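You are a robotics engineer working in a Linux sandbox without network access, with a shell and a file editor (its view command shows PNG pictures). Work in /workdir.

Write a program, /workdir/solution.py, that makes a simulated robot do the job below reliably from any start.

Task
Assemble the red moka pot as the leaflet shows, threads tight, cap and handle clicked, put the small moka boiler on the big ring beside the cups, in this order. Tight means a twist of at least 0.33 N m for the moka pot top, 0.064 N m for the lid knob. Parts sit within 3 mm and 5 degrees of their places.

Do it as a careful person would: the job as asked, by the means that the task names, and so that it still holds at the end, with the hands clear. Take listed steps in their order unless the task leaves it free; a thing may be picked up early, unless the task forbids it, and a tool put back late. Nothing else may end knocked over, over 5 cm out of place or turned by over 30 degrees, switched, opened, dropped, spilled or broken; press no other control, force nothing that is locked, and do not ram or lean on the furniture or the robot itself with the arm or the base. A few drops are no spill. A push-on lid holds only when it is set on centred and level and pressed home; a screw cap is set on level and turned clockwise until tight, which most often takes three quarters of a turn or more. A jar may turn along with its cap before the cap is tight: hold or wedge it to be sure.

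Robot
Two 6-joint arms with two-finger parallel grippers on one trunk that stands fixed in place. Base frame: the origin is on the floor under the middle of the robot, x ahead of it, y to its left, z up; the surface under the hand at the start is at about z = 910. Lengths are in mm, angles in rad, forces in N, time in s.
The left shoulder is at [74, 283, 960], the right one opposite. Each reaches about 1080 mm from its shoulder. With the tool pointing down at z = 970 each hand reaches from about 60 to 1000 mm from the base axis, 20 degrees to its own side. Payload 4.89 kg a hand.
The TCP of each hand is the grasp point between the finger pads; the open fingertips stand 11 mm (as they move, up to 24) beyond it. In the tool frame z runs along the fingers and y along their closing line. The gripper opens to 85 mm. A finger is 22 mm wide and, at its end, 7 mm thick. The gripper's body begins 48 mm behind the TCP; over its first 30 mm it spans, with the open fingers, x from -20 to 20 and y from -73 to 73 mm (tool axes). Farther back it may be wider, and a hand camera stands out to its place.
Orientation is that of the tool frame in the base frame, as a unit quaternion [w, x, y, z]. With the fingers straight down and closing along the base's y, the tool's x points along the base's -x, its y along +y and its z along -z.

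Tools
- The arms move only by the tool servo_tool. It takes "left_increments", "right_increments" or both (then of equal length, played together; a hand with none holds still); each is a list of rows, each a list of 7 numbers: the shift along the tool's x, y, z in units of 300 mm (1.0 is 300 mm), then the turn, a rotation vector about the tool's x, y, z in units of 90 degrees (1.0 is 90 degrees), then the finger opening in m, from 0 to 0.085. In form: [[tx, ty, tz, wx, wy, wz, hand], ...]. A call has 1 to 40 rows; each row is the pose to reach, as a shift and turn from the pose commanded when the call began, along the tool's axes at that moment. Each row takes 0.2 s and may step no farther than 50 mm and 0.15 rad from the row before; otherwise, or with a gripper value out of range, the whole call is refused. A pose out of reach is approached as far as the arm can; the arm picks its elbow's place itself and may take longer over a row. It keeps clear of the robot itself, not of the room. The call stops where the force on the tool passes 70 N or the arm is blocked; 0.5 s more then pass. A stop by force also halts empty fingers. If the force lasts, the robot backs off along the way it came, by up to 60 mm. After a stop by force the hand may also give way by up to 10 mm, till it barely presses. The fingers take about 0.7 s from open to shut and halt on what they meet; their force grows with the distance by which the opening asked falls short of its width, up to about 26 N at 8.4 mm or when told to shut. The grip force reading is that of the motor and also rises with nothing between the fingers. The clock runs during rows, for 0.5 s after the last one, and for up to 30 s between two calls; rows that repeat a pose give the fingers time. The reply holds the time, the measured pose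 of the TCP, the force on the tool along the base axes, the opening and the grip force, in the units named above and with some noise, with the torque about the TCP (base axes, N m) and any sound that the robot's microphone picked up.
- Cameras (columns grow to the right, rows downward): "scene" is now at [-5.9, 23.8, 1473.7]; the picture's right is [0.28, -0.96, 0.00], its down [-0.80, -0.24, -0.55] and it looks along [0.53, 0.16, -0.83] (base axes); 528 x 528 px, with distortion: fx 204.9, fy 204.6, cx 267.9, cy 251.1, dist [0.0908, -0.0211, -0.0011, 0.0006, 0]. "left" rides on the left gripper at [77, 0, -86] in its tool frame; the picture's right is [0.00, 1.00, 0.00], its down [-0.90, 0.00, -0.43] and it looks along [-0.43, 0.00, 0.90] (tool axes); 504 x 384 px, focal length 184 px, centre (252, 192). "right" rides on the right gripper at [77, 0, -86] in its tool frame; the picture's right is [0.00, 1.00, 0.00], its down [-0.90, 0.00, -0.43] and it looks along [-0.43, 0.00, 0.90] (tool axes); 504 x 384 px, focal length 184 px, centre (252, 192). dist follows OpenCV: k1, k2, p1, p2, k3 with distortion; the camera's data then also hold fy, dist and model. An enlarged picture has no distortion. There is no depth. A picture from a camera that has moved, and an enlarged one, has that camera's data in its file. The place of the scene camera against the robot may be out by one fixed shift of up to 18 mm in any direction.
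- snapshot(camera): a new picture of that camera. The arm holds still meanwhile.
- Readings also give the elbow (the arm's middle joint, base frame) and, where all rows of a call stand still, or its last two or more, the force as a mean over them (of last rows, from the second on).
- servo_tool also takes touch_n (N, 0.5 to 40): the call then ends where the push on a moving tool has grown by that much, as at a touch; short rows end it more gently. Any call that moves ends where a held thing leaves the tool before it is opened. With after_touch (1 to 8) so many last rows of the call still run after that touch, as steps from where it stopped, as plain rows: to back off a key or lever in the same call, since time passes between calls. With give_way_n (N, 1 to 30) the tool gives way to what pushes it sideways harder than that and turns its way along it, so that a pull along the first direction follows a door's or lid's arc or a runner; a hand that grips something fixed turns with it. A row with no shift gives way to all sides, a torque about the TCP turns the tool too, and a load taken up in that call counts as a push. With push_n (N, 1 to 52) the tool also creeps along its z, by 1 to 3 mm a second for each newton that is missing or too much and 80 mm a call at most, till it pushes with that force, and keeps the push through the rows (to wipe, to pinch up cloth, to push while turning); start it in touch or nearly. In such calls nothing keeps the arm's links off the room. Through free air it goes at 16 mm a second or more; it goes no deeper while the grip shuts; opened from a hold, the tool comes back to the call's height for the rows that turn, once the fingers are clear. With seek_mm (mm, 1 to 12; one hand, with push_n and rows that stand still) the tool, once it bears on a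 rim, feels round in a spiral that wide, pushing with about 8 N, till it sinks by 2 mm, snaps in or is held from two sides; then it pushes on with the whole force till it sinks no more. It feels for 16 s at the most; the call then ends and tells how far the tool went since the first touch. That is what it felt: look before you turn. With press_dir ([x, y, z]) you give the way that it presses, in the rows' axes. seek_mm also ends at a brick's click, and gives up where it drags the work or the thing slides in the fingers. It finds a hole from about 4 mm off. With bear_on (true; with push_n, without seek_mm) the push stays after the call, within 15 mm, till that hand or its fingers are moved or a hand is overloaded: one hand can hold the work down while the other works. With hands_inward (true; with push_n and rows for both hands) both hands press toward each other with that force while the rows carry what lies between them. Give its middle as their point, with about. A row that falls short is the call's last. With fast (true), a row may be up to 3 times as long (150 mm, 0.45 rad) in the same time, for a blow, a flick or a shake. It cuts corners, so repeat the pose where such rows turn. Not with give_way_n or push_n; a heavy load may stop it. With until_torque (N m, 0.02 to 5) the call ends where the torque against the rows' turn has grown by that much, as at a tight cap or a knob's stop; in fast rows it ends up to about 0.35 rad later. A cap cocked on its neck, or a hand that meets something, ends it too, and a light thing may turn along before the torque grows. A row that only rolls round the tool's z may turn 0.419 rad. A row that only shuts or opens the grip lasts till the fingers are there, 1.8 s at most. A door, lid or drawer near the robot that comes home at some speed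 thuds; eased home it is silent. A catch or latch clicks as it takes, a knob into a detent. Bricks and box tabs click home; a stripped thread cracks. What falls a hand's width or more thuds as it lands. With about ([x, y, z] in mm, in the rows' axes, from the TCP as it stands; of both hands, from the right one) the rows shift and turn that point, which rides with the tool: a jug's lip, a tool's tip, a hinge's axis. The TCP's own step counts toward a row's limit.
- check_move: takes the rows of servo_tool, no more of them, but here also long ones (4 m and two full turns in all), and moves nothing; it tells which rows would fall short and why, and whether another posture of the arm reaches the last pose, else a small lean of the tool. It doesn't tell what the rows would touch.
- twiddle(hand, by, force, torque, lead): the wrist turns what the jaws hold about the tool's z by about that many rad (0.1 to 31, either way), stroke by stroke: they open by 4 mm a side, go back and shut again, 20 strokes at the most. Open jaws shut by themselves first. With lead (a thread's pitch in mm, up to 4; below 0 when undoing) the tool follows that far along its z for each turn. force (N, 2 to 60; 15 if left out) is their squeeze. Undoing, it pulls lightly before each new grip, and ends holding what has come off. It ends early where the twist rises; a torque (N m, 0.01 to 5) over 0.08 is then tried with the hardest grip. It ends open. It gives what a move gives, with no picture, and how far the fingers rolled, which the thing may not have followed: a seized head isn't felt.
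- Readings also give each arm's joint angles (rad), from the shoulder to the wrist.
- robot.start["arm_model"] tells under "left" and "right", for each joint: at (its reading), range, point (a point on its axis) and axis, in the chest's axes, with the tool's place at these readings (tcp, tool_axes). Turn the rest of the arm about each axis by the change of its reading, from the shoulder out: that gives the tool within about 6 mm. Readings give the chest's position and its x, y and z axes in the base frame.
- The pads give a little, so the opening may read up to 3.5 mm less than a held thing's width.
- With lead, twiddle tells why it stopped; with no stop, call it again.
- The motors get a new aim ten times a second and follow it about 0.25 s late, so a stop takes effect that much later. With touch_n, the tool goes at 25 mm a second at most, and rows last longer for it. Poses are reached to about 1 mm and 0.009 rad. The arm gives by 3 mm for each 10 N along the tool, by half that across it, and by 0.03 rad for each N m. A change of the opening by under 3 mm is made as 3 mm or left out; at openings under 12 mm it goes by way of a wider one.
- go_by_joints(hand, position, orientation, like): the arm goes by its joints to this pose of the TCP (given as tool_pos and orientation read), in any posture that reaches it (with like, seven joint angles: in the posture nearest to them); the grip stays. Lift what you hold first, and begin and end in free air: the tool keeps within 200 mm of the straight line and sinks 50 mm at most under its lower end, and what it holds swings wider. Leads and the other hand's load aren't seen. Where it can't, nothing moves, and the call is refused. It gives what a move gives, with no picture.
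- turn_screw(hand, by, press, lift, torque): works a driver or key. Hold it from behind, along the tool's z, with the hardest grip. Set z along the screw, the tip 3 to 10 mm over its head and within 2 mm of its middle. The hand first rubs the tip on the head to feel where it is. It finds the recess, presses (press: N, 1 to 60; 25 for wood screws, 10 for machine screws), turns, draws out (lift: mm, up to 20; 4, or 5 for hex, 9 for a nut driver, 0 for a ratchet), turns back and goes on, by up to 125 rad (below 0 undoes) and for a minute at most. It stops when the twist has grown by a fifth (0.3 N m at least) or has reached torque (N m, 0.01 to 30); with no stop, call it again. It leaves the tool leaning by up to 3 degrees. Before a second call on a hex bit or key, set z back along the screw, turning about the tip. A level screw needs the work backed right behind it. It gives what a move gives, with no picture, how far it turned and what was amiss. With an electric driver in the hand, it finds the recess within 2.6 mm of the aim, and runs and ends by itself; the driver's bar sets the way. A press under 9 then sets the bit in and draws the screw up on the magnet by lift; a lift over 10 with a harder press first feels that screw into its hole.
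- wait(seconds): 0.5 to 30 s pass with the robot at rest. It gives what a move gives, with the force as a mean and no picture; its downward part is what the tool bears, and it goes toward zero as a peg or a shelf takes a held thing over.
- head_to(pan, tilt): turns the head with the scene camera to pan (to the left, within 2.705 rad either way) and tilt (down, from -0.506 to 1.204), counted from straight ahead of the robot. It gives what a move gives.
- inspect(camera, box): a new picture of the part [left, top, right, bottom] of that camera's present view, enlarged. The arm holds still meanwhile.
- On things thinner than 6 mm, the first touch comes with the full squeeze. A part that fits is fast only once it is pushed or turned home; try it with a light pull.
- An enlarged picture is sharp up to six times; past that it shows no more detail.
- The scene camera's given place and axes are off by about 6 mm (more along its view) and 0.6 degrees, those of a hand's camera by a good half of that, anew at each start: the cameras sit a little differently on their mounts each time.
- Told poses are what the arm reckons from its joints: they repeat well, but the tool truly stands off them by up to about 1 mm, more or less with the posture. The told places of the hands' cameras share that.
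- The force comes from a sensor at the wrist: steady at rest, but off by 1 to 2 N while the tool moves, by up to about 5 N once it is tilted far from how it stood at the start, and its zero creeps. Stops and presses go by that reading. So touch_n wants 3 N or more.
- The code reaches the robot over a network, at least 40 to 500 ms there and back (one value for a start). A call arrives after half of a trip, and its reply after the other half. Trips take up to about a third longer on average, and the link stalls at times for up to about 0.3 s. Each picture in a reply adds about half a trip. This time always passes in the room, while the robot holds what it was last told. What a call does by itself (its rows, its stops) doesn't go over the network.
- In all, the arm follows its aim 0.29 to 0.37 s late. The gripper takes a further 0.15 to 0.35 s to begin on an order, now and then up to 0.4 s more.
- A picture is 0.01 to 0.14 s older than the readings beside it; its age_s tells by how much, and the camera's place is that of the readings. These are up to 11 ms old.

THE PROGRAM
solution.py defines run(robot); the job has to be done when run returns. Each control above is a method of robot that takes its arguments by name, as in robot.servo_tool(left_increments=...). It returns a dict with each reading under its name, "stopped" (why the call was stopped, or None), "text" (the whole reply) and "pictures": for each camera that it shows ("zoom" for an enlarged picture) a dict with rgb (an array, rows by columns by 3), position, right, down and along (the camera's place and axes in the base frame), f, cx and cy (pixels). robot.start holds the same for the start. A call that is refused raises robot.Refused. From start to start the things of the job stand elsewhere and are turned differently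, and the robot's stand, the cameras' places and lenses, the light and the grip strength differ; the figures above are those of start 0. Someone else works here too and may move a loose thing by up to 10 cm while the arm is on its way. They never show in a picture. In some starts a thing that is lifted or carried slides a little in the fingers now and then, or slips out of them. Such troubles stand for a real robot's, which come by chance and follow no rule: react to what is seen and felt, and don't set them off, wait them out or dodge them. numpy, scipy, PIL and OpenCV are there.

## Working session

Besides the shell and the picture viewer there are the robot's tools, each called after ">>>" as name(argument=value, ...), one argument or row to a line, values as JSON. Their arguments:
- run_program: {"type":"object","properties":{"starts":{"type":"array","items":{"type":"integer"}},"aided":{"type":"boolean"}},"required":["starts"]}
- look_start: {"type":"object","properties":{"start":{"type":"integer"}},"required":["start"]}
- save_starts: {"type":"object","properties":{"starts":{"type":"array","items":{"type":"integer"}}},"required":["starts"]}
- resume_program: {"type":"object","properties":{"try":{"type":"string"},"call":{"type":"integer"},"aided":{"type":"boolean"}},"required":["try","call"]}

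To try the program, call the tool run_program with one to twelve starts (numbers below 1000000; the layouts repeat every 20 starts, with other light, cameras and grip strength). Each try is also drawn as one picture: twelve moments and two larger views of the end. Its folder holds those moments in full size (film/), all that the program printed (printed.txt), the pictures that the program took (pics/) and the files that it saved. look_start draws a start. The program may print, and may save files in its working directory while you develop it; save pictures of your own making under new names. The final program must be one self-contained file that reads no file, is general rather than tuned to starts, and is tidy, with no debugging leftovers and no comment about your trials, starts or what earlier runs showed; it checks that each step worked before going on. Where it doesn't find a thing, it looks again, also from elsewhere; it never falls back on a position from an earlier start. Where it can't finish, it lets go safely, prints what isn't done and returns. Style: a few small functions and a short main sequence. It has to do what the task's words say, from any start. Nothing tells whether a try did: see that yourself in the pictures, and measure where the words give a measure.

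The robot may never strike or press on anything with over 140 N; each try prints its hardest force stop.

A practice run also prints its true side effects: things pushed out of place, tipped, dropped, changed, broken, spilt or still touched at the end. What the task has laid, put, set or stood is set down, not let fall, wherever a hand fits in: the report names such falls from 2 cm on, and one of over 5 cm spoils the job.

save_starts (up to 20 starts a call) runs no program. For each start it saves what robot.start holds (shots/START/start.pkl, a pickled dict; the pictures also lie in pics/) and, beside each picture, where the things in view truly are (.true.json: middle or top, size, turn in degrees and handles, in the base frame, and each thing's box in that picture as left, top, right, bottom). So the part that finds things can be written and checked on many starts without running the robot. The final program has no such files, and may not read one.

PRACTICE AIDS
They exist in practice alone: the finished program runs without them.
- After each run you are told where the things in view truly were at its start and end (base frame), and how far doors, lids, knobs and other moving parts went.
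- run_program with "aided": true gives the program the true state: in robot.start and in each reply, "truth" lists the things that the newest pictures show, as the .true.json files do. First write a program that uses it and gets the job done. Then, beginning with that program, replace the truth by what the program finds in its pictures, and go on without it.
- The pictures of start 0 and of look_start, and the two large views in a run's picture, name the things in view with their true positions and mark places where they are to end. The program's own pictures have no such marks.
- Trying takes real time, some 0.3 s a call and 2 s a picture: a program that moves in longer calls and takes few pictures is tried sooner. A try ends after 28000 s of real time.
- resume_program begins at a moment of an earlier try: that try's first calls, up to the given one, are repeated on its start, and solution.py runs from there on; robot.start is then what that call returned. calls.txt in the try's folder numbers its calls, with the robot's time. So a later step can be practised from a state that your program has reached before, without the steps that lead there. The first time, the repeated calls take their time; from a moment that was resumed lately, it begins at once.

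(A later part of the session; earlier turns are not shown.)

```bash
cd /workdir && cat fin/a_geometry.py fin/b_shapes.py fin/d_parts.py
```

```text
"""Assembles the red moka pot and stands it on the big hob ring beside the cups.

Things are found by fitting their edges to pictures from the hand cameras. Lengths are in mm,
angles in rad, forces in N and torques in N m.
"""
import itertools
import math
import re
from dataclasses import dataclass
from functools import cached_property, lru_cache

import cv2
import numpy as np
from scipy.optimize import least_squares
from scipy.spatial import ConvexHull
from scipy.spatial.transform import Rotation

COUNTER = 910.0
BOARD = COUNTER + 8
X, Y, Z = np.eye(3)
DOWN = np.diag([-1.0, 1.0, -1.0])


class Trouble(Exception):
    """A step did not go as it should."""


# ---------------------------------------------------------------- geometry

def length(v):
    return float(np.linalg.norm(v))


def unit(v):
    return np.asarray(v, float) / max(length(v), 1e-12)


def turn(vector):
    return Rotation.from_rotvec(vector).as_matrix()


def turn_vector(R):
    return Rotation.from_matrix(R).as_rotvec()


def swing(a, b):
    """The shortest turn that takes direction a to direction b."""
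    normal = np.cross(a, b)
    return turn(unit(normal) * math.atan2(length(normal), np.dot(a, b)))


def pointing(direction=-Z, yaw=0.0):
    """Tool orientation with the fingers along direction; at yaw 0 the camera is on the robot's side."""
    return swing(-Z, direction) @ turn(Z * yaw) @ DOWN


def circle(count):
    """Unit vectors evenly round the z axis."""
    angles = (np.arange(count) + 0.5) * math.tau / count
    return np.c_[np.cos(angles), np.sin(angles), np.zeros(count)]


class Pose:
    """A place and an orientation; calling it maps points out of its frame."""

    def __init__(self, p=(0, 0, 0), R=np.eye(3)):
        self.p, self.R = np.array(p, float), R
        self.axis = R[:, 2]
        self.tilt = math.acos(min(1, max(-1, R[2, 2])))

    def __call__(self, points):
        return self.p + np.asarray(points, float) @ self.R.T

    def __matmul__(self, other):
        return Pose(self(other.p), self.R @ other.R)

    def __add__(self, shift):
        return Pose(self.p + shift, self.R)

    def inverse(self):
        return Pose(-self.R.T @ self.p, self.R.T)

    def upright(self):
        return Pose(self.p, swing(self.axis, Z) @ self.R)

    def back(self, distance):
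        return self + self.axis * -distance


SPINS = [Pose(R=turn(Z * angle)) for angle in np.arange(24) * math.tau / 24]


# ---------------------------------------------------------------- shapes

def segment(a, b, weight, step):
    """Points, tangents and weights along a straight edge."""
    size = length(b - a)
    count = max(1, round(size / step))
    points = a + (np.arange(count)[:, None] + 0.5) / count * (b - a)
    return points, np.tile((b - a) / size, (count, 1)), np.full(count, weight * size / count)


class Turned:
    """Solid of revolution; its section lists (radius, height, how well an edge shows there)."""

    def __init__(self, *section):
        self.section = np.array(section, float)
        self.corners = np.concatenate([r * circle(16) + z * Z for r, z, _ in section])
        radius, height = self.section[:, :2].max(0)
        mask = np.zeros((int(height * 4) + 4, int(radius * 4) + 4), np.uint8)
        cv2.fillPoly(mask, [np.round((self.section[:, :2] * 4 + [0, 1]) * 16).astype(np.int32)], 1, shift=4)
        self.mask = cv2.erode(mask, np.ones((3, 3), np.uint8)).astype(bool)

    def inside(self, Q):
        rows, columns = self.mask.shape
        return self.mask[np.clip((Q[..., 2] * 4 + 1.5).astype(int), 0, rows - 1),
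                         np.minimum((np.hypot(Q[..., 0], Q[..., 1]) * 4 + 0.5).astype(int), columns - 1)]

    def edges(self, eye, step):
        for r, z, weight in self.section[self.section[:, 2] > 0]:
            ring = circle(max(12, round(math.tau * r / step)))
            yield r * ring + z * Z, np.cross(Z, ring), np.full(len(ring), weight * math.tau * r / len(ring))
        for (r0, z0, _), (r1, z1, _) in zip(self.section, self.section[1:]):
            if z1 > z0 + 3:
                cosine = (r0 + (r1 - r0) / (z1 - z0) * (eye[2] - z0)) / max(length(eye[:2]), 1e-6)
                for side in (1, -1) if abs(cosine) < 0.95 else ():
                    angle = math.atan2(eye[1], eye[0]) + side * math.acos(cosine)
                    out = np.array([math.cos(angle), math.sin(angle), 0])
                    yield segment(r0 * out + z0 * Z, r1 * out + z1 * Z, 1, step)


class Block:
    """Convex prism: a profile in (x, z) drawn out to +-half along y; crease weighs its inner edges."""

    def __init__(self, profile, half, crease=0.5, bevel=0.0, weight=1.0):
        outer = np.array(profile, float)
        inner = outer - bevel * np.sign(outer - outer.mean(0))
        hull = ConvexHull([(x, side * y, z) for points, y in ((outer, half - bevel), (inner, half))
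                           for x, z in points for side in (-1, 1)])
        self.corners, self.planes = hull.points, hull.equations
        self.faces = np.unique(self.planes.round(4), axis=0)
        self.weights = (0, weight, weight * crease)
        self.lines = [(i, j, *hull.points[np.delete(hull.simplices[i], k)])
                      for i, others in enumerate(hull.neighbors) for k, j in enumerate(others)
                      if i < j and self.planes[i, :3] @ self.planes[j, :3] < 0.999]

    def inside(self, Q):
        return (Q @ self.faces[:, :3].T + self.faces[:, 3]).max(-1) < -0.15

    def edges(self, eye, step):
        front = (self.planes[:, :3] @ eye + self.planes[:, 3] > 0).astype(int)
        for i, j, a, b in self.lines:
            if self.weights[front[i] + front[j]]:
                yield segment(a, b, self.weights[front[i] + front[j]], step)


class Blank:
    """A solid that takes up room and hides edges, but whose own edges are not relied on."""

    def __init__(self, solid):
        self.corners, self.inside = solid.corners, solid.inside

    def edges(self, eye, step):
        return ()


def box(x0, x1, z0, z1, half, **look):
    return Block([(x0, z0), (x1, z0), (x1, z1), (x0, z1)], half, **look)


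class Shape:
    """Solids, each with its pose in one frame; hiders cover edges but show none of their own."""

    def __init__(self, *solids, hiders=()):
        self.solids = [s if isinstance(s, tuple) else (s, Pose()) for s in solids]
        self.hiders = self.solids + list(hiders)
        self.corners = np.concatenate([at(solid.corners) for solid, at in self.solids])
        low, high = self.corners.min(0), self.corners.max(0)
        self.size, self.height = (high - low).max(), high[2]
        self.middle = np.r_[self.solids[0][1](self.solids[0][0].corners).mean(0)[:2], (low[2] + high[2]) / 2]
        self.extent = max(length(at(solid.corners).max(0) - low) for solid, at in self.hiders)

    def placed(self, pose):
        return [(solid, pose @ at) for solid, at in self.solids]

    @lru_cache(maxsize=3000)
    def sketch(self, direction):
        """A coarse outline, as seen from about a hand camera's height in a direction."""
        return self.outline(330 * unit(direction), 24)

    def outline(self, eye, count=48):
        """Points, tangents and weights of the edges that an eye sees."""
        P, T, W = map(np.concatenate, zip(*(
            (at(points), tangents @ at.R.T, weights) for solid, at in self.solids
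            for points, tangents, weights in solid.edges(at.inverse()(eye), 3 * self.size / count))))
        rays = (eye - P) / np.linalg.norm(eye - P, axis=1, keepdims=True)
        Q = P[:, None] + rays[:, None] * np.arange(1, min(self.extent, 110), 1.2)[:, None]
        seen = ~np.any([solid.inside(at.inverse()(Q)).any(1) for solid, at in self.hiders], 0)
        return P[seen], T[seen], W[seen]


# ---------------------------------------------------------------- the parts

def around(height, aside=0.0, angles=np.arange(24) * math.tau / 24):
    """Holds from above on a round part: poses of the point between the fingertips."""
    return [Pose(R=turn(Z * angle)) @ Pose([0, aside, height], DOWN) for angle in angles]


def across(height, play=(0,)):
    """Holds from above that leave the pot's handle and spout free."""
    return around(height, angles=[side + angle for side in (0, math.pi) for angle in play])


@dataclass(eq=False)
class Thing:
    name: str
    shape: Shape
    colour: tuple = None    # a point on it, and the least and most of View.colours there
    holds: list = None
    width: float = 0        # between the fingers
    seat: Pose = Pose()     # in the finished pot, from the boiler's foot
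    host: "Thing" = None    # the part that takes it
    entered: float = 0      # its foot sinks below this height only if it goes in
    lean: float = 0.35      # most lean of the hand with which it can still be put in
    squeeze: float = 10
    loose: float = 0        # how much higher it sits before it is screwed or pressed home
    rests: tuple = (0, math.pi / 2, math.pi)    # tilts at which it can lie, the usual one first
    keyed: bool = False     # whether its turn about its own axis shows
    lift: float = 15        # height at which it is looked at in the hand

    def any_tilts(self):
        """Tilts at which it may have come to lie after a fall, also leaning on something."""
        return np.arange(min(self.rests), min(max(self.rests) + 0.5, 3.2), math.pi / 8)


STEEL = (-2, -0.08, -0.2), (0.6, 0.1, 0.1)
TOP_BODY = Turned((29, 0, 0), (31.5, 0, 0.5), (31.5, 22, 0), (30.5, 23, 1), (33.5, 81, 1), (31.6, 81, 1),
                  (28.5, 23, 0), (10, 23, 0), (5.9, 63.5, 1), (5.1, 65.3, 2), (0, 65.3, 0), (0, 19, 0), (29, 19, 0))
TOP_POST = box(31, 46.4, 53.5, 59.3, 6.4), box(38, 43, 59.3, 72.5, 2.5, weight=2)

BOILER = Thing(
    "boiler",
    Shape(Turned((0, 0, 0), (34.7, 1.5, 0.5), (35, 26, 0), (33.8, 36, 0), (31.1, 46, 0.7), (28, 46, 0),
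                 (28, 56, 0), (27, 58, 1), (25.4, 57.8, 1), (25, 44, 0), (32, 26, 0), (32, 3, 0), (0, 3, 0))),
    ((0, 0, 45), (-2, -0.08, -0.15), (-0.1, 0.1, 0.12)), around(48), 56)
FUNNEL = Thing(
    "funnel",
    Shape(Turned((0, 0, 0), (4, 0, 1), (4, 20, 0), (24.7, 30, 1), (24.7, 50.5, 0), (27, 50.5, 0), (27.2, 51.7, 1),
                 (22.7, 51.7, 1), (22.4, 34, 0), (19.5, 30.5, 0.3), (2.9, 22, 2), (0, 20, 0))),
    ((0, 0, 42), *STEEL), around(48.5), 54, Pose(Z * 8), BOILER, 22, lean=0.9,
    rests=(0, 0.97, 1.47, math.pi))
SIEVE = Thing(
    "sieve",
    Shape(Turned((0, 0, 0), (21.1, 0, 0.5), (21.2, 17.2, 1), (19.3, 16.8, 1), (19.3, 2, 0.5), (0, 2, 0))),
    ((0, 0, 10), *STEEL), around(12), 43, Pose(Z * 40), FUNNEL, 55)
PAD = Thing(
    "coffee pad",
    Shape(Turned((0, 0, 0), (16.2, 0, 0), (18.4, 2, 1), (18.4, 11, 1), (16.2, 13, 0.5), (0, 13, 0))),
    ((0, 0, 9), (-1.1, 0.2, 0.05), (-0.1, 0.4, 0.25)), around(8), 37, Pose(Z * 43), SIEVE, 56,
    squeeze=2, rests=(0, math.pi / 2))
GASKET = Thing(
    "gasket",
    Shape(Turned((18.8, 0, 0.5), (21.5, 0, 0), (21.5, 2, 0), (27, 2, 0.7), (27.2, 5.8, 1), (18.9, 5.8, 1),
                 (17.8, 2.2, 0.7))),
    ((22.5, 0, 5), (0, -0.08, -0.15), (0.8, 0.08, 0.04)), around(2.5, aside=20.6), 12.5, Pose(Z * 57.5),
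    FUNNEL, 62, lean=0.2, rests=(0, math.pi))
FILTER = Thing(
    "filter disc",
    Shape(Turned((0, 0, 0), (17.5, 0, 0.5), (17.5, 3, 0), (26.5, 3, 0.3), (26.5, 4.6, 1), (0, 4.6, 0))),
    ((0, 0, 4), *STEEL), around(1.6), 53, Pose(Z * 60.5), GASKET, 66, lean=0.2, rests=(0, math.pi))
TOP = Thing(
    "top", Shape(TOP_BODY, *TOP_POST),
    ((0, 0, 55), (-3, 0.2, -0.2), (0.5, 2, 0.3)), across(59, np.arange(-4, 5) * 0.22), 66.8, Pose(Z * 47), BOILER,
    56.5, squeeze=16, loose=5, keyed=True)
CAP = Thing(
    "cap",
    Shape(Turned((6.5, 0, 1), (9.8, 0.2, 1), (9.8, 14, 1), (7.8, 16, 1), (0, 16, 0), (0, 11, 0), (6.5, 11, 0))),
    ((0, 0, 9), (-1.5, -0.1, 0.25), (0.8, 0.25, 1.2)), around(9), 20, Pose(Z * 102), TOP, 109, lean=0.2,
    loose=2)
HANDLE = Thing(
    "handle",
    Shape(box(-5.9, 9.1, 0, 15.5, 8, crease=0.3, weight=2),
          box(-3.1, 3.1, 15.5, 15.6, 3.1, crease=0), box(-3.1, 3.1, -0.1, 0, 3.1, crease=0),
          Block([(10, 15), (10, 4), (14, 1.7), (25, 1.7), (25, 13.5)], 7.8, 0, 1.2),
          Block([(15, 13.9), (15, -42), (26.6, -43.5), (27.2, -41), (28.8, 9), (26, 13.3)], 7.8, 0, 1.2)),
    ((21, 0, -10), (-1.42, -0.08, -0.3), (-0.2, 0.08, 0.02)),
    [Pose([21.3, 5.5 * side, -18], np.c_[-Z, -side * X, side * Y]) for side in (1, -1)],
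    13.5, Pose([40.5, 0, 106.3]), TOP, 113, lean=0.2, loose=1.7, rests=(-math.pi / 2, math.pi / 2), keyed=True)
LID = Thing(
    "lid",
    Shape(Turned((0, 0, 0), (29.5, 0, 0.5), (29.5, 6.5, 0), (34, 6.5, 0.7), (34, 9, 1), (20, 13, 0),
                 (2.5, 14.5, 0), (2.5, 24, 2), (0, 24, 0))),
    ((10, 0, 13), *STEEL), around(3), 68, Pose(Z * 121.5), TOP, 125.5, lean=0.55, rests=(0, 2.7))
KNOB = Thing(
    "knob",
    Shape(Turned((0, 0, 0), (8.8, 0.3, 1), (9, 11, 0), (12, 13, 1), (12, 19.2, 1), (10, 21.1, 1), (0, 21, 0))),
    ((0, 0, 14), (-3, -0.08, -0.3), (-0.1, 0.08, 0.02)), around(12), 24, Pose(Z * 136), LID, 142.5, lean=0.55,
    loose=3, rests=(0, 1.38, math.pi))
PARTS = BOILER, FUNNEL, SIEVE, PAD, GASKET, FILTER, TOP, CAP, HANDLE, LID, KNOB
COVER = Thing(
    "lid with its knob", Shape(*LID.shape.solids, *KNOB.shape.placed(LID.seat.inverse() @ KNOB.seat)),
    ((0, 0, 28), *KNOB.colour[1:]), around(26.5), KNOB.width, LID.seat, TOP, LID.entered, lean=0.55, rests=(0,))

SOCKET_HOLDS = [Pose([6.5, 0, 3], turn(Z * angle) @ DOWN) for angle in (math.pi, 0)]
SOCKET_WIDTH = 16
PRESS_POINTS = {CAP: (0, 0, 16), HANDLE: (6.5, 0, 15.5)}

CUP = Shape(Turned((0, 0, 0), (17, 0, 0), (27, 12, 0), (30, 28, 0), (30.5, 55, 0.5), (29, 56.5, 1), (26.8, 55.3, 1),
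                   (26, 28, 0), (20, 10, 0), (0, 6, 0)))
CUPS = [Thing("cup", CUP, rests=(0,)) for _ in range(2)]
RING = Shape(Turned((110.3, 0, 1), (114.2, 0, 1)))
LEAFLET = Thing("leaflet", Shape(*[(box(19 * k - 10, 200 - 3 * k, 0, 33.2 * (k + 1), 220), Pose(-220 * Y))
                                   for k in range(8)]))


def assembly(parts):
    """The pot as it is with these parts put together; once finished, it is told by its top and handle."""
    shape = Shape(*((Blank(solid) if COVER in parts and part not in (TOP, HANDLE) else solid, at)
                    for part in parts for solid, at in part.shape.placed(part.seat)))
    if TOP in parts:
        colour = None if {LID, COVER} & {*parts} else ((0, 0, 90), *TOP.colour[1:])
        return Thing("pot", shape, colour, across(100), TOP.width, squeeze=TOP.squeeze, rests=(0,), keyed=True, lift=7)
    return Thing("pot", shape, None, BOILER.holds, BOILER.width, rests=(0,))


def among(part, parts):
    """The part's shape, with the other parts at their seats hiding its edges."""
    return Shape(*part.shape.solids, hiders=[solid for other in parts if other is not part
                                             for solid in other.shape.placed(part.seat.inverse() @ other.seat)])
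```

```bash
cd /workdir && cat fin/c_vision.py
```

```text
# ---------------------------------------------------------------- pictures

def finger_reach(opening):
    """How far the fingertips stand beyond the TCP."""
    return math.sqrt(57.1 ** 2 - ((opening - 13) / 2) ** 2) - 33.4


def smooth(image, sigma):
    return cv2.GaussianBlur(image, (0, 0), sigma)


def pick_pixels(image, uv):
    return cv2.remap(image, uv.astype(np.float32), None, cv2.INTER_LINEAR)


def edge_image(rgb):
    """Thin edges, each pixel holding their strength and doubled direction as a 2-vector."""
    image = smooth(np.log(rgb.astype(np.float32) + 30), 0.9)
    tensor = (((cv2.Sobel(image, -1, 1, 0) + 1j * cv2.Sobel(image, -1, 0, 1)) / 8) ** 2).mean(-1)
    slope, angle = np.sqrt(abs(tensor)), np.angle(tensor) / 2
    v, u = np.indices(slope.shape, np.float32)
    du, dv = np.cos(angle), np.sin(angle)
    before, after = (cv2.remap(slope, u + k * du, v + k * dv, cv2.INTER_LINEAR) for k in (-1, 1))
    noise = np.percentile(slope, 30)
    weight = np.clip((slope - 2.5 * noise) / (slope + 2 * noise + 0.008), 0, 1) / np.maximum(abs(du), abs(dv))
    on = (weight > 0) & (slope >= before) & (slope > after)
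    peak = 0.5 * (before - after) / np.minimum(before - 2 * slope + after, -1e-9)
    u, v, value = (u + peak * du)[on], (v + peak * dv)[on], (weight * np.exp(2j * angle))[on]
    edges = np.zeros(slope.shape, np.complex64)
    for x, y in itertools.product((np.floor(u), np.floor(u) + 1), (np.floor(v), np.floor(v) + 1)):
        at = np.clip(y, 0, len(edges) - 1).astype(int), np.clip(x, 0, edges.shape[1] - 1).astype(int)
        np.add.at(edges, at, value * (1 - abs(u - x)) * (1 - abs(v - y)))
    edges[:2] = edges[-2:] = edges[:, :2] = edges[:, -2:] = 0
    return np.dstack([edges.real, edges.imag])


class View:
    """A picture with its camera. mount corrects the told camera pose; white is the counter's log colour."""

    def __init__(self, picture, mount, white=0.0, hand=None):
        axes = np.c_[picture["right"], picture["down"], picture["along"]]
        self.eye, self.axes = picture["position"] + axes @ mount[:3], axes @ turn(mount[3:6])
        self.f, self.centre = picture["f"], np.array([picture["cx"], picture["cy"]]) - 0.5
        self.rgb, self.white, self.hand = picture["rgb"], white, hand

    def project(self, P):
        lens = self.axes * (self.f, self.f, 1) + np.outer(self.axes[:, 2], [*self.centre, 0])
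        u, v, depth = ((P.reshape(-1, 3) - self.eye.astype(P.dtype)) @ lens.astype(P.dtype)).T
        depth = np.maximum(depth, 1e-3)
        return np.stack([u / depth, v / depth], -1).reshape(*P.shape[:-1], 2)

    def on_plane(self, uv, z):
        d = np.concatenate([(uv - self.centre) / self.f, np.ones_like(uv[..., :1])], -1) @ self.axes.T
        return self.eye + d * (z - self.eye[2]) / d[..., 2:]

    def sees(self, P, margin=2):
        uv = self.project(P)
        return ((uv >= margin) & (uv <= np.array(self.rgb.shape[1::-1]) - 1 - margin)).all(-1)

    def scale(self, P):
        """Pixels to the mm at P."""
        return self.f / max((P - self.eye) @ self.axes[:, 2], 1)

    @lru_cache(maxsize=12)
    def colour_image(self):
        r, g, b = (np.log(smooth(self.rgb, 1.5) + 5.0) - self.white).transpose(2, 0, 1)
        return np.dstack([(r + g + b) / 3, r - g, g - b]).astype(np.float32)

    def colours(self, P):
        """Brightness, redness and yellowness at a grid of points, against the counter's."""
        return pick_pixels(self.colour_image(), self.project(P))

    @cached_property
    def thin_edges(self):
        return edge_image(self.rgb)

    @lru_cache(maxsize=30)
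    def edges(self, blur):
        """The edge image, spread by blur pixels."""
        edges = smooth(self.thin_edges, blur) * np.float32(math.hypot(blur, 0.4) * 2.5)
        return edges / np.maximum(1, np.hypot(edges[..., :1], edges[..., 1:]))

    def behind_fingers(self, P):
        hidden = np.zeros(len(P), bool)
        if self.hand:
            tool, opening = self.hand
            eye, rays = tool.inverse()(self.eye), (P - self.eye) @ tool.R
            for side in (-1, 1):
                corners = np.array([[-12, side * (opening / 2 - 0.3), -70],
                                    [12, side * (opening / 2 + 16), finger_reach(opening) + 1]])
                t = np.sort((corners[:, None] - eye) / rays, 0)
                hidden |= t[0].max(1) < np.minimum(t[1].min(1), 1)
        return hidden


class Outline:
    """The edges that views should show of a shape, for rating poses near one pose.

    The columns of basis are the shifts and turns that a row of amounts is counted in.
    """

    def __init__(self, shape, views, pose, basis=np.eye(6)[:, :3], coarse=False):
        self.pivot, self.basis = pose(shape.middle + Z * shape.height / 5), basis
        self.seen, self.total = [], 1e-6
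        for view in views:
            eye = pose.inverse()(view.eye)
            P, T, W = shape.sketch(tuple(np.round(8 * unit(eye)))) if coarse else shape.outline(eye)
            P, T = pose(P), T @ pose.R.T
            shown = view.sees(P) & ~view.behind_fingers(P)
            if shown.sum() >= 3:
                self.add(view, P[shown], T[shown], W[shown])

    def add(self, view, P, T, W):
        uv = view.project(P)
        tangents = view.project(P + T) - uv
        sizes = np.linalg.norm(tangents, axis=1) + 1e-9
        normals = tangents[:, ::-1] * [1, -1] / sizes[:, None]
        W = W * np.minimum(1, sizes / view.scale(self.pivot))
        wanted = np.c_[normals[:, 0] ** 2 - normals[:, 1] ** 2, 2 * normals.prod(1)] * W[:, None]
        nudged = P + 1e-3 * (self.basis.T[:, None, :3] + np.cross(self.basis.T[:, None, 3:], P - self.pivot))
        slopes = ((view.project(nudged) - uv) * normals).sum(-1).T * 1e3
        self.seen.append((view, *map(np.float32, (P - self.pivot, normals, wanted, slopes))))
        self.total += W.sum()

    def moves(self, amounts):
        steps = amounts @ self.basis.T
        return self.pivot + steps[:, :3], turn(steps[:, 3:])

    def matches(self, amounts, blur, offsets=(0,)):
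        """For each view: how well its edges match at the outline's points and beside them."""
        pivots, turns = (array.astype(np.float32) for array in self.moves(amounts))
        for view, P, normals, wanted, slopes in self.seen:
            pixels = 1.4 ** round(math.log(max(blur * view.scale(self.pivot), 0.75), 1.4))
            uv = view.project((turns.reshape(-1, 3) @ P.T).reshape(len(turns), 3, -1).swapaxes(1, 2) + pivots[:, None])
            found = (pick_pixels(view.edges(pixels), uv + k * pixels * normals) * wanted for k in offsets)
            yield [(pair[..., 0] + pair[..., 1]) / self.total for pair in found], slopes / pixels

    def score(self, amounts, blur):
        return sum((here.sum(1) for (here,), _ in self.matches(amounts, blur)), np.zeros(len(amounts)))

    def climb(self, amounts, blur, prior):
        """One Gauss-Newton step toward a better score, drawn weakly toward prior."""
        stiffness = np.tile(0.02 * np.eye(len(prior)), (len(amounts), 1, 1))
        pull = 0.004 * (prior - amounts)
        for sides, slopes in self.matches(amounts, blur, (-1, 0, 1)):
            before, here, after = np.maximum(sides, 0)
            stiffness += ((before + here + after)[..., None] * slopes).transpose(0, 2, 1) @ slopes
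            pull += 2 * (after - before) @ slopes
        return amounts + np.linalg.solve(stiffness, pull[..., None])[..., 0]


def fit(shape, views, pose, spread, axes=None, blur=1.5, fine=0.15, starts=32):
    """The pose near the given one at which the shape's edges best match the views, and its score (0 to 1).

    spread: how far off the pose may be, as three shifts and three turns along axes (its own if left out).
    """
    spread = np.array(spread, float)
    free = spread > 0
    basis = (np.kron(np.eye(2), pose.R if axes is None else axes) * spread)[:, free]
    nearby = np.minimum(1, np.array([1, 1, 1.5, 0.04, 0.04, 0.04])[free] / spread[free])
    random, prior = np.random.default_rng(0), np.zeros(free.sum())
    for count, scatter, coarse, steps in ((30 * starts, 1, 0.6, 12), (starts, nearby, 0.25, 10), (1, 0, 0, 4)):
        outline = Outline(shape, views, pose, basis)

        def best(amounts, blur, count):
            merit = outline.score(amounts, blur) - 0.002 * ((amounts - prior) ** 2).sum(1)
            return amounts[np.argsort(-merit)[:count]]

        amounts = best(random.normal(size=(count, len(prior))) * scatter, blur, starts)
        amounts[-1] = 0
        for width in np.geomspace(max(fine, blur * coarse), fine, steps):
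            amounts = outline.climb(amounts, width, prior)
        amounts = best(amounts, fine, 1)
        (pivot,), (R,) = outline.moves(amounts)
        pose, prior = Pose(pivot, R) @ (pose + -outline.pivot), prior - amounts[0]
    return pose, float(outline.score(amounts, fine)[0])


def evidence(shape, views, pose, blur=0.3, doubt=0.2):
    """The length of the edges that the views confirm, less a share of all that they should show."""
    outline = Outline(shape, views, pose)
    return (outline.score(np.zeros((1, 3)), blur)[0] - doubt) * outline.total


def nearest_views(views, points, count=5):
    """The views that show the points largest; a big thing need not show whole."""
    share = 0.8 if np.ptp(points[:, 0]) < 180 else 0.4
    views = [view for view in views if view.sees(points).mean() > share]
    return sorted(views, key=lambda view: length(view.eye - points.mean(0)) / view.f)[:count]


def coloured(views, points, low, high):
    """Which of the points have a colour within these bounds in at least half of the views."""
    colours = np.array([view.colours(points[None])[0] for view in views])
    return ((colours > low) & (colours < high)).all(-1).mean(0) >= 0.5


def plane_grid(origin, size, z, step=1):
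    return np.dstack([*(np.indices(size) * step + np.reshape(origin, (2, 1, 1))), np.full(size, z)]).astype(np.float32)


def agreement(views, grid):
    """How well, up to 1, the views agree about the pattern at each point of a grid: a surface lies where they do."""
    total, squares, count = np.zeros((3, *grid.shape[:2]))
    for view in views:
        grey, seen = view.colours(grid)[..., 0], view.sees(grid, 10)
        pattern = grey - smooth(grey, 3)
        pattern *= seen / np.sqrt(smooth(pattern ** 2, 3) + 1e-6)
        total, squares, count = total + pattern, squares + pattern ** 2, count + seen
    return smooth(total ** 2 - squares, 3) / (smooth(squares * (count - 1), 3) + 0.1)


def search(shape, views, area, rests, levels, colour=None, tile=64):
    """Likely poses, best first, of a shape that lies in one of the equally tilted rests on one of the levels."""
    cell = np.mgrid[:tile:4, :tile:4].reshape(2, -1).T + 2 - tile / 2
    shifts = np.concatenate([np.c_[cell, np.full(len(cell), z - levels[0])] for z in levels])
    probe, found, poses = colour[0] if colour else shape.middle, [], []
    height = levels[0] + ((probe - shape.corners) @ rests[0][2]).max()
    for x, y in itertools.product(*(np.arange(low + tile / 2, high + tile / 2, tile) for low, high in area)):
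        centre = np.array([x, y, height])
        near = nearest_views(views, centre + (shape.corners - probe) @ rests[0].T, 4)
        tried = shifts[coloured(near, centre + shifts, *colour[1:])] if colour and near else shifts
        for R in rests if len(near) >= 2 and len(tried) else ():
            pose = Pose(centre - R @ probe, R)
            scores = Outline(shape, near, pose, coarse=True).score(tried, 2.2)
            found.append((scores.max(), pose + tried[scores.argmax()]))
    for _, pose in sorted(found, key=lambda entry: -entry[0]):
        if sum(length(pose(shape.middle) - other(shape.middle)) < 15 for other in poses) < min(len(rests), 3):
            poses.append(pose)
            yield pose


# ---------------------------------------------------------------- camera calibration

def counter_colour(pictures):
    """Log colour of the stone: the brighter, least red part of what the pictures show."""
    pixels = np.log(np.concatenate([smooth(p["rgb"], 2)[::6, ::6].reshape(-1, 3) for p in pictures]) + 5.0)
    pixels = pixels[pixels.mean(1) > np.percentile(pixels.mean(1), 40)]
    redness = pixels[:, 0] - pixels[:, 1]
    return np.median(pixels[redness <= np.median(redness)], 0)


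def speckles(view, grid):
    """The counter's pattern as seen from above, and where it is bare stone."""
    rgb = cv2.remap(view.rgb, view.project(grid).astype(np.float32), None, cv2.INTER_CUBIC).astype(np.float32)
    grey, soft, seen = np.log(rgb.mean(-1) + 20), smooth(rgb, 3) + 10, view.sees(grid)
    tint = np.log(soft[..., 0] / soft[..., 2])
    stone = cv2.erode((abs(tint - np.percentile(tint[seen], 35)) < 0.15).astype(np.uint8), np.ones((19, 19)))
    inside = cv2.erode(seen.astype(np.uint8), np.ones((47, 47)), borderValue=0)
    return smooth(grey, 0.9) - smooth(grey, 6), stone & inside


def match_speckles(first, second, mask):
    """Pairs of grid places at which two such patterns show the same speckle."""
    corners, pairs = cv2.goodFeaturesToTrack(first, 150, 0.01, 14, mask=mask, blockSize=11), []
    for u, v in [] if corners is None else corners[:, 0].astype(int):
        match = cv2.matchTemplate(second[v - 22:v + 23, u - 22:u + 23], first[v - 9:v + 10, u - 9:u + 10],
                                  cv2.TM_CCOEFF_NORMED)
        j, i = np.unravel_index(match.argmax(), match.shape)
        if match[j, i] > 0.88 and 0 < min(i, j) and max(i, j) < 26:
            dj, di = (0.5 * (a - c) / (a - 2 * b + c) for a, b, c in (match[j - 1:j + 2, i], match[j, i - 1:i + 2]))
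            pairs.append([v, u, v + j - 13 + dj, u + i - 13 + di])
    return np.reshape(pairs, (-1, 2, 2))


def calibrate(pictures):
    """The error of a hand camera's mount that makes its pictures of the counter agree."""
    x, sigma = np.zeros(7), np.array([3, 3, 3, 0.006, 0.006, 0.006, 1])
    eyes = np.array([picture["position"][:2] for picture in pictures])
    origin, size = eyes.min(0) - 250, tuple((np.ptp(eyes, axis=0) + 500).astype(int))

    def misfit(x, scale):
        views, z = [View(picture, x) for picture in pictures], COUNTER + x[6]
        gaps = np.concatenate([(views[i].on_plane(a, z) - views[j].on_plane(b, z))[:, :2].ravel()
                               for i, j, a, b in pairs]) / scale
        return np.r_[np.sign(gaps) * np.sqrt(np.log1p(gaps ** 2)), x / sigma]

    for scales in ((3, 1), (1, 0.4)):
        views, z, pairs = [View(picture, x) for picture in pictures], COUNTER + x[6], []
        flat = [speckles(view, plane_grid(origin, size, z)) for view in views]
        for i, j in itertools.combinations(range(len(views)), 2):
            places = match_speckles(flat[i][0], flat[j][0], flat[i][1] & flat[j][1]) + origin
            places = np.dstack([places, np.full((len(places), 2), z)])
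            pairs.append((i, j, views[i].project(places[:, 0]), views[j].project(places[:, 1])))
        for scale in scales:
            x = least_squares(misfit, x, x_scale=sigma, args=(scale,)).x
    return x[:6]
```

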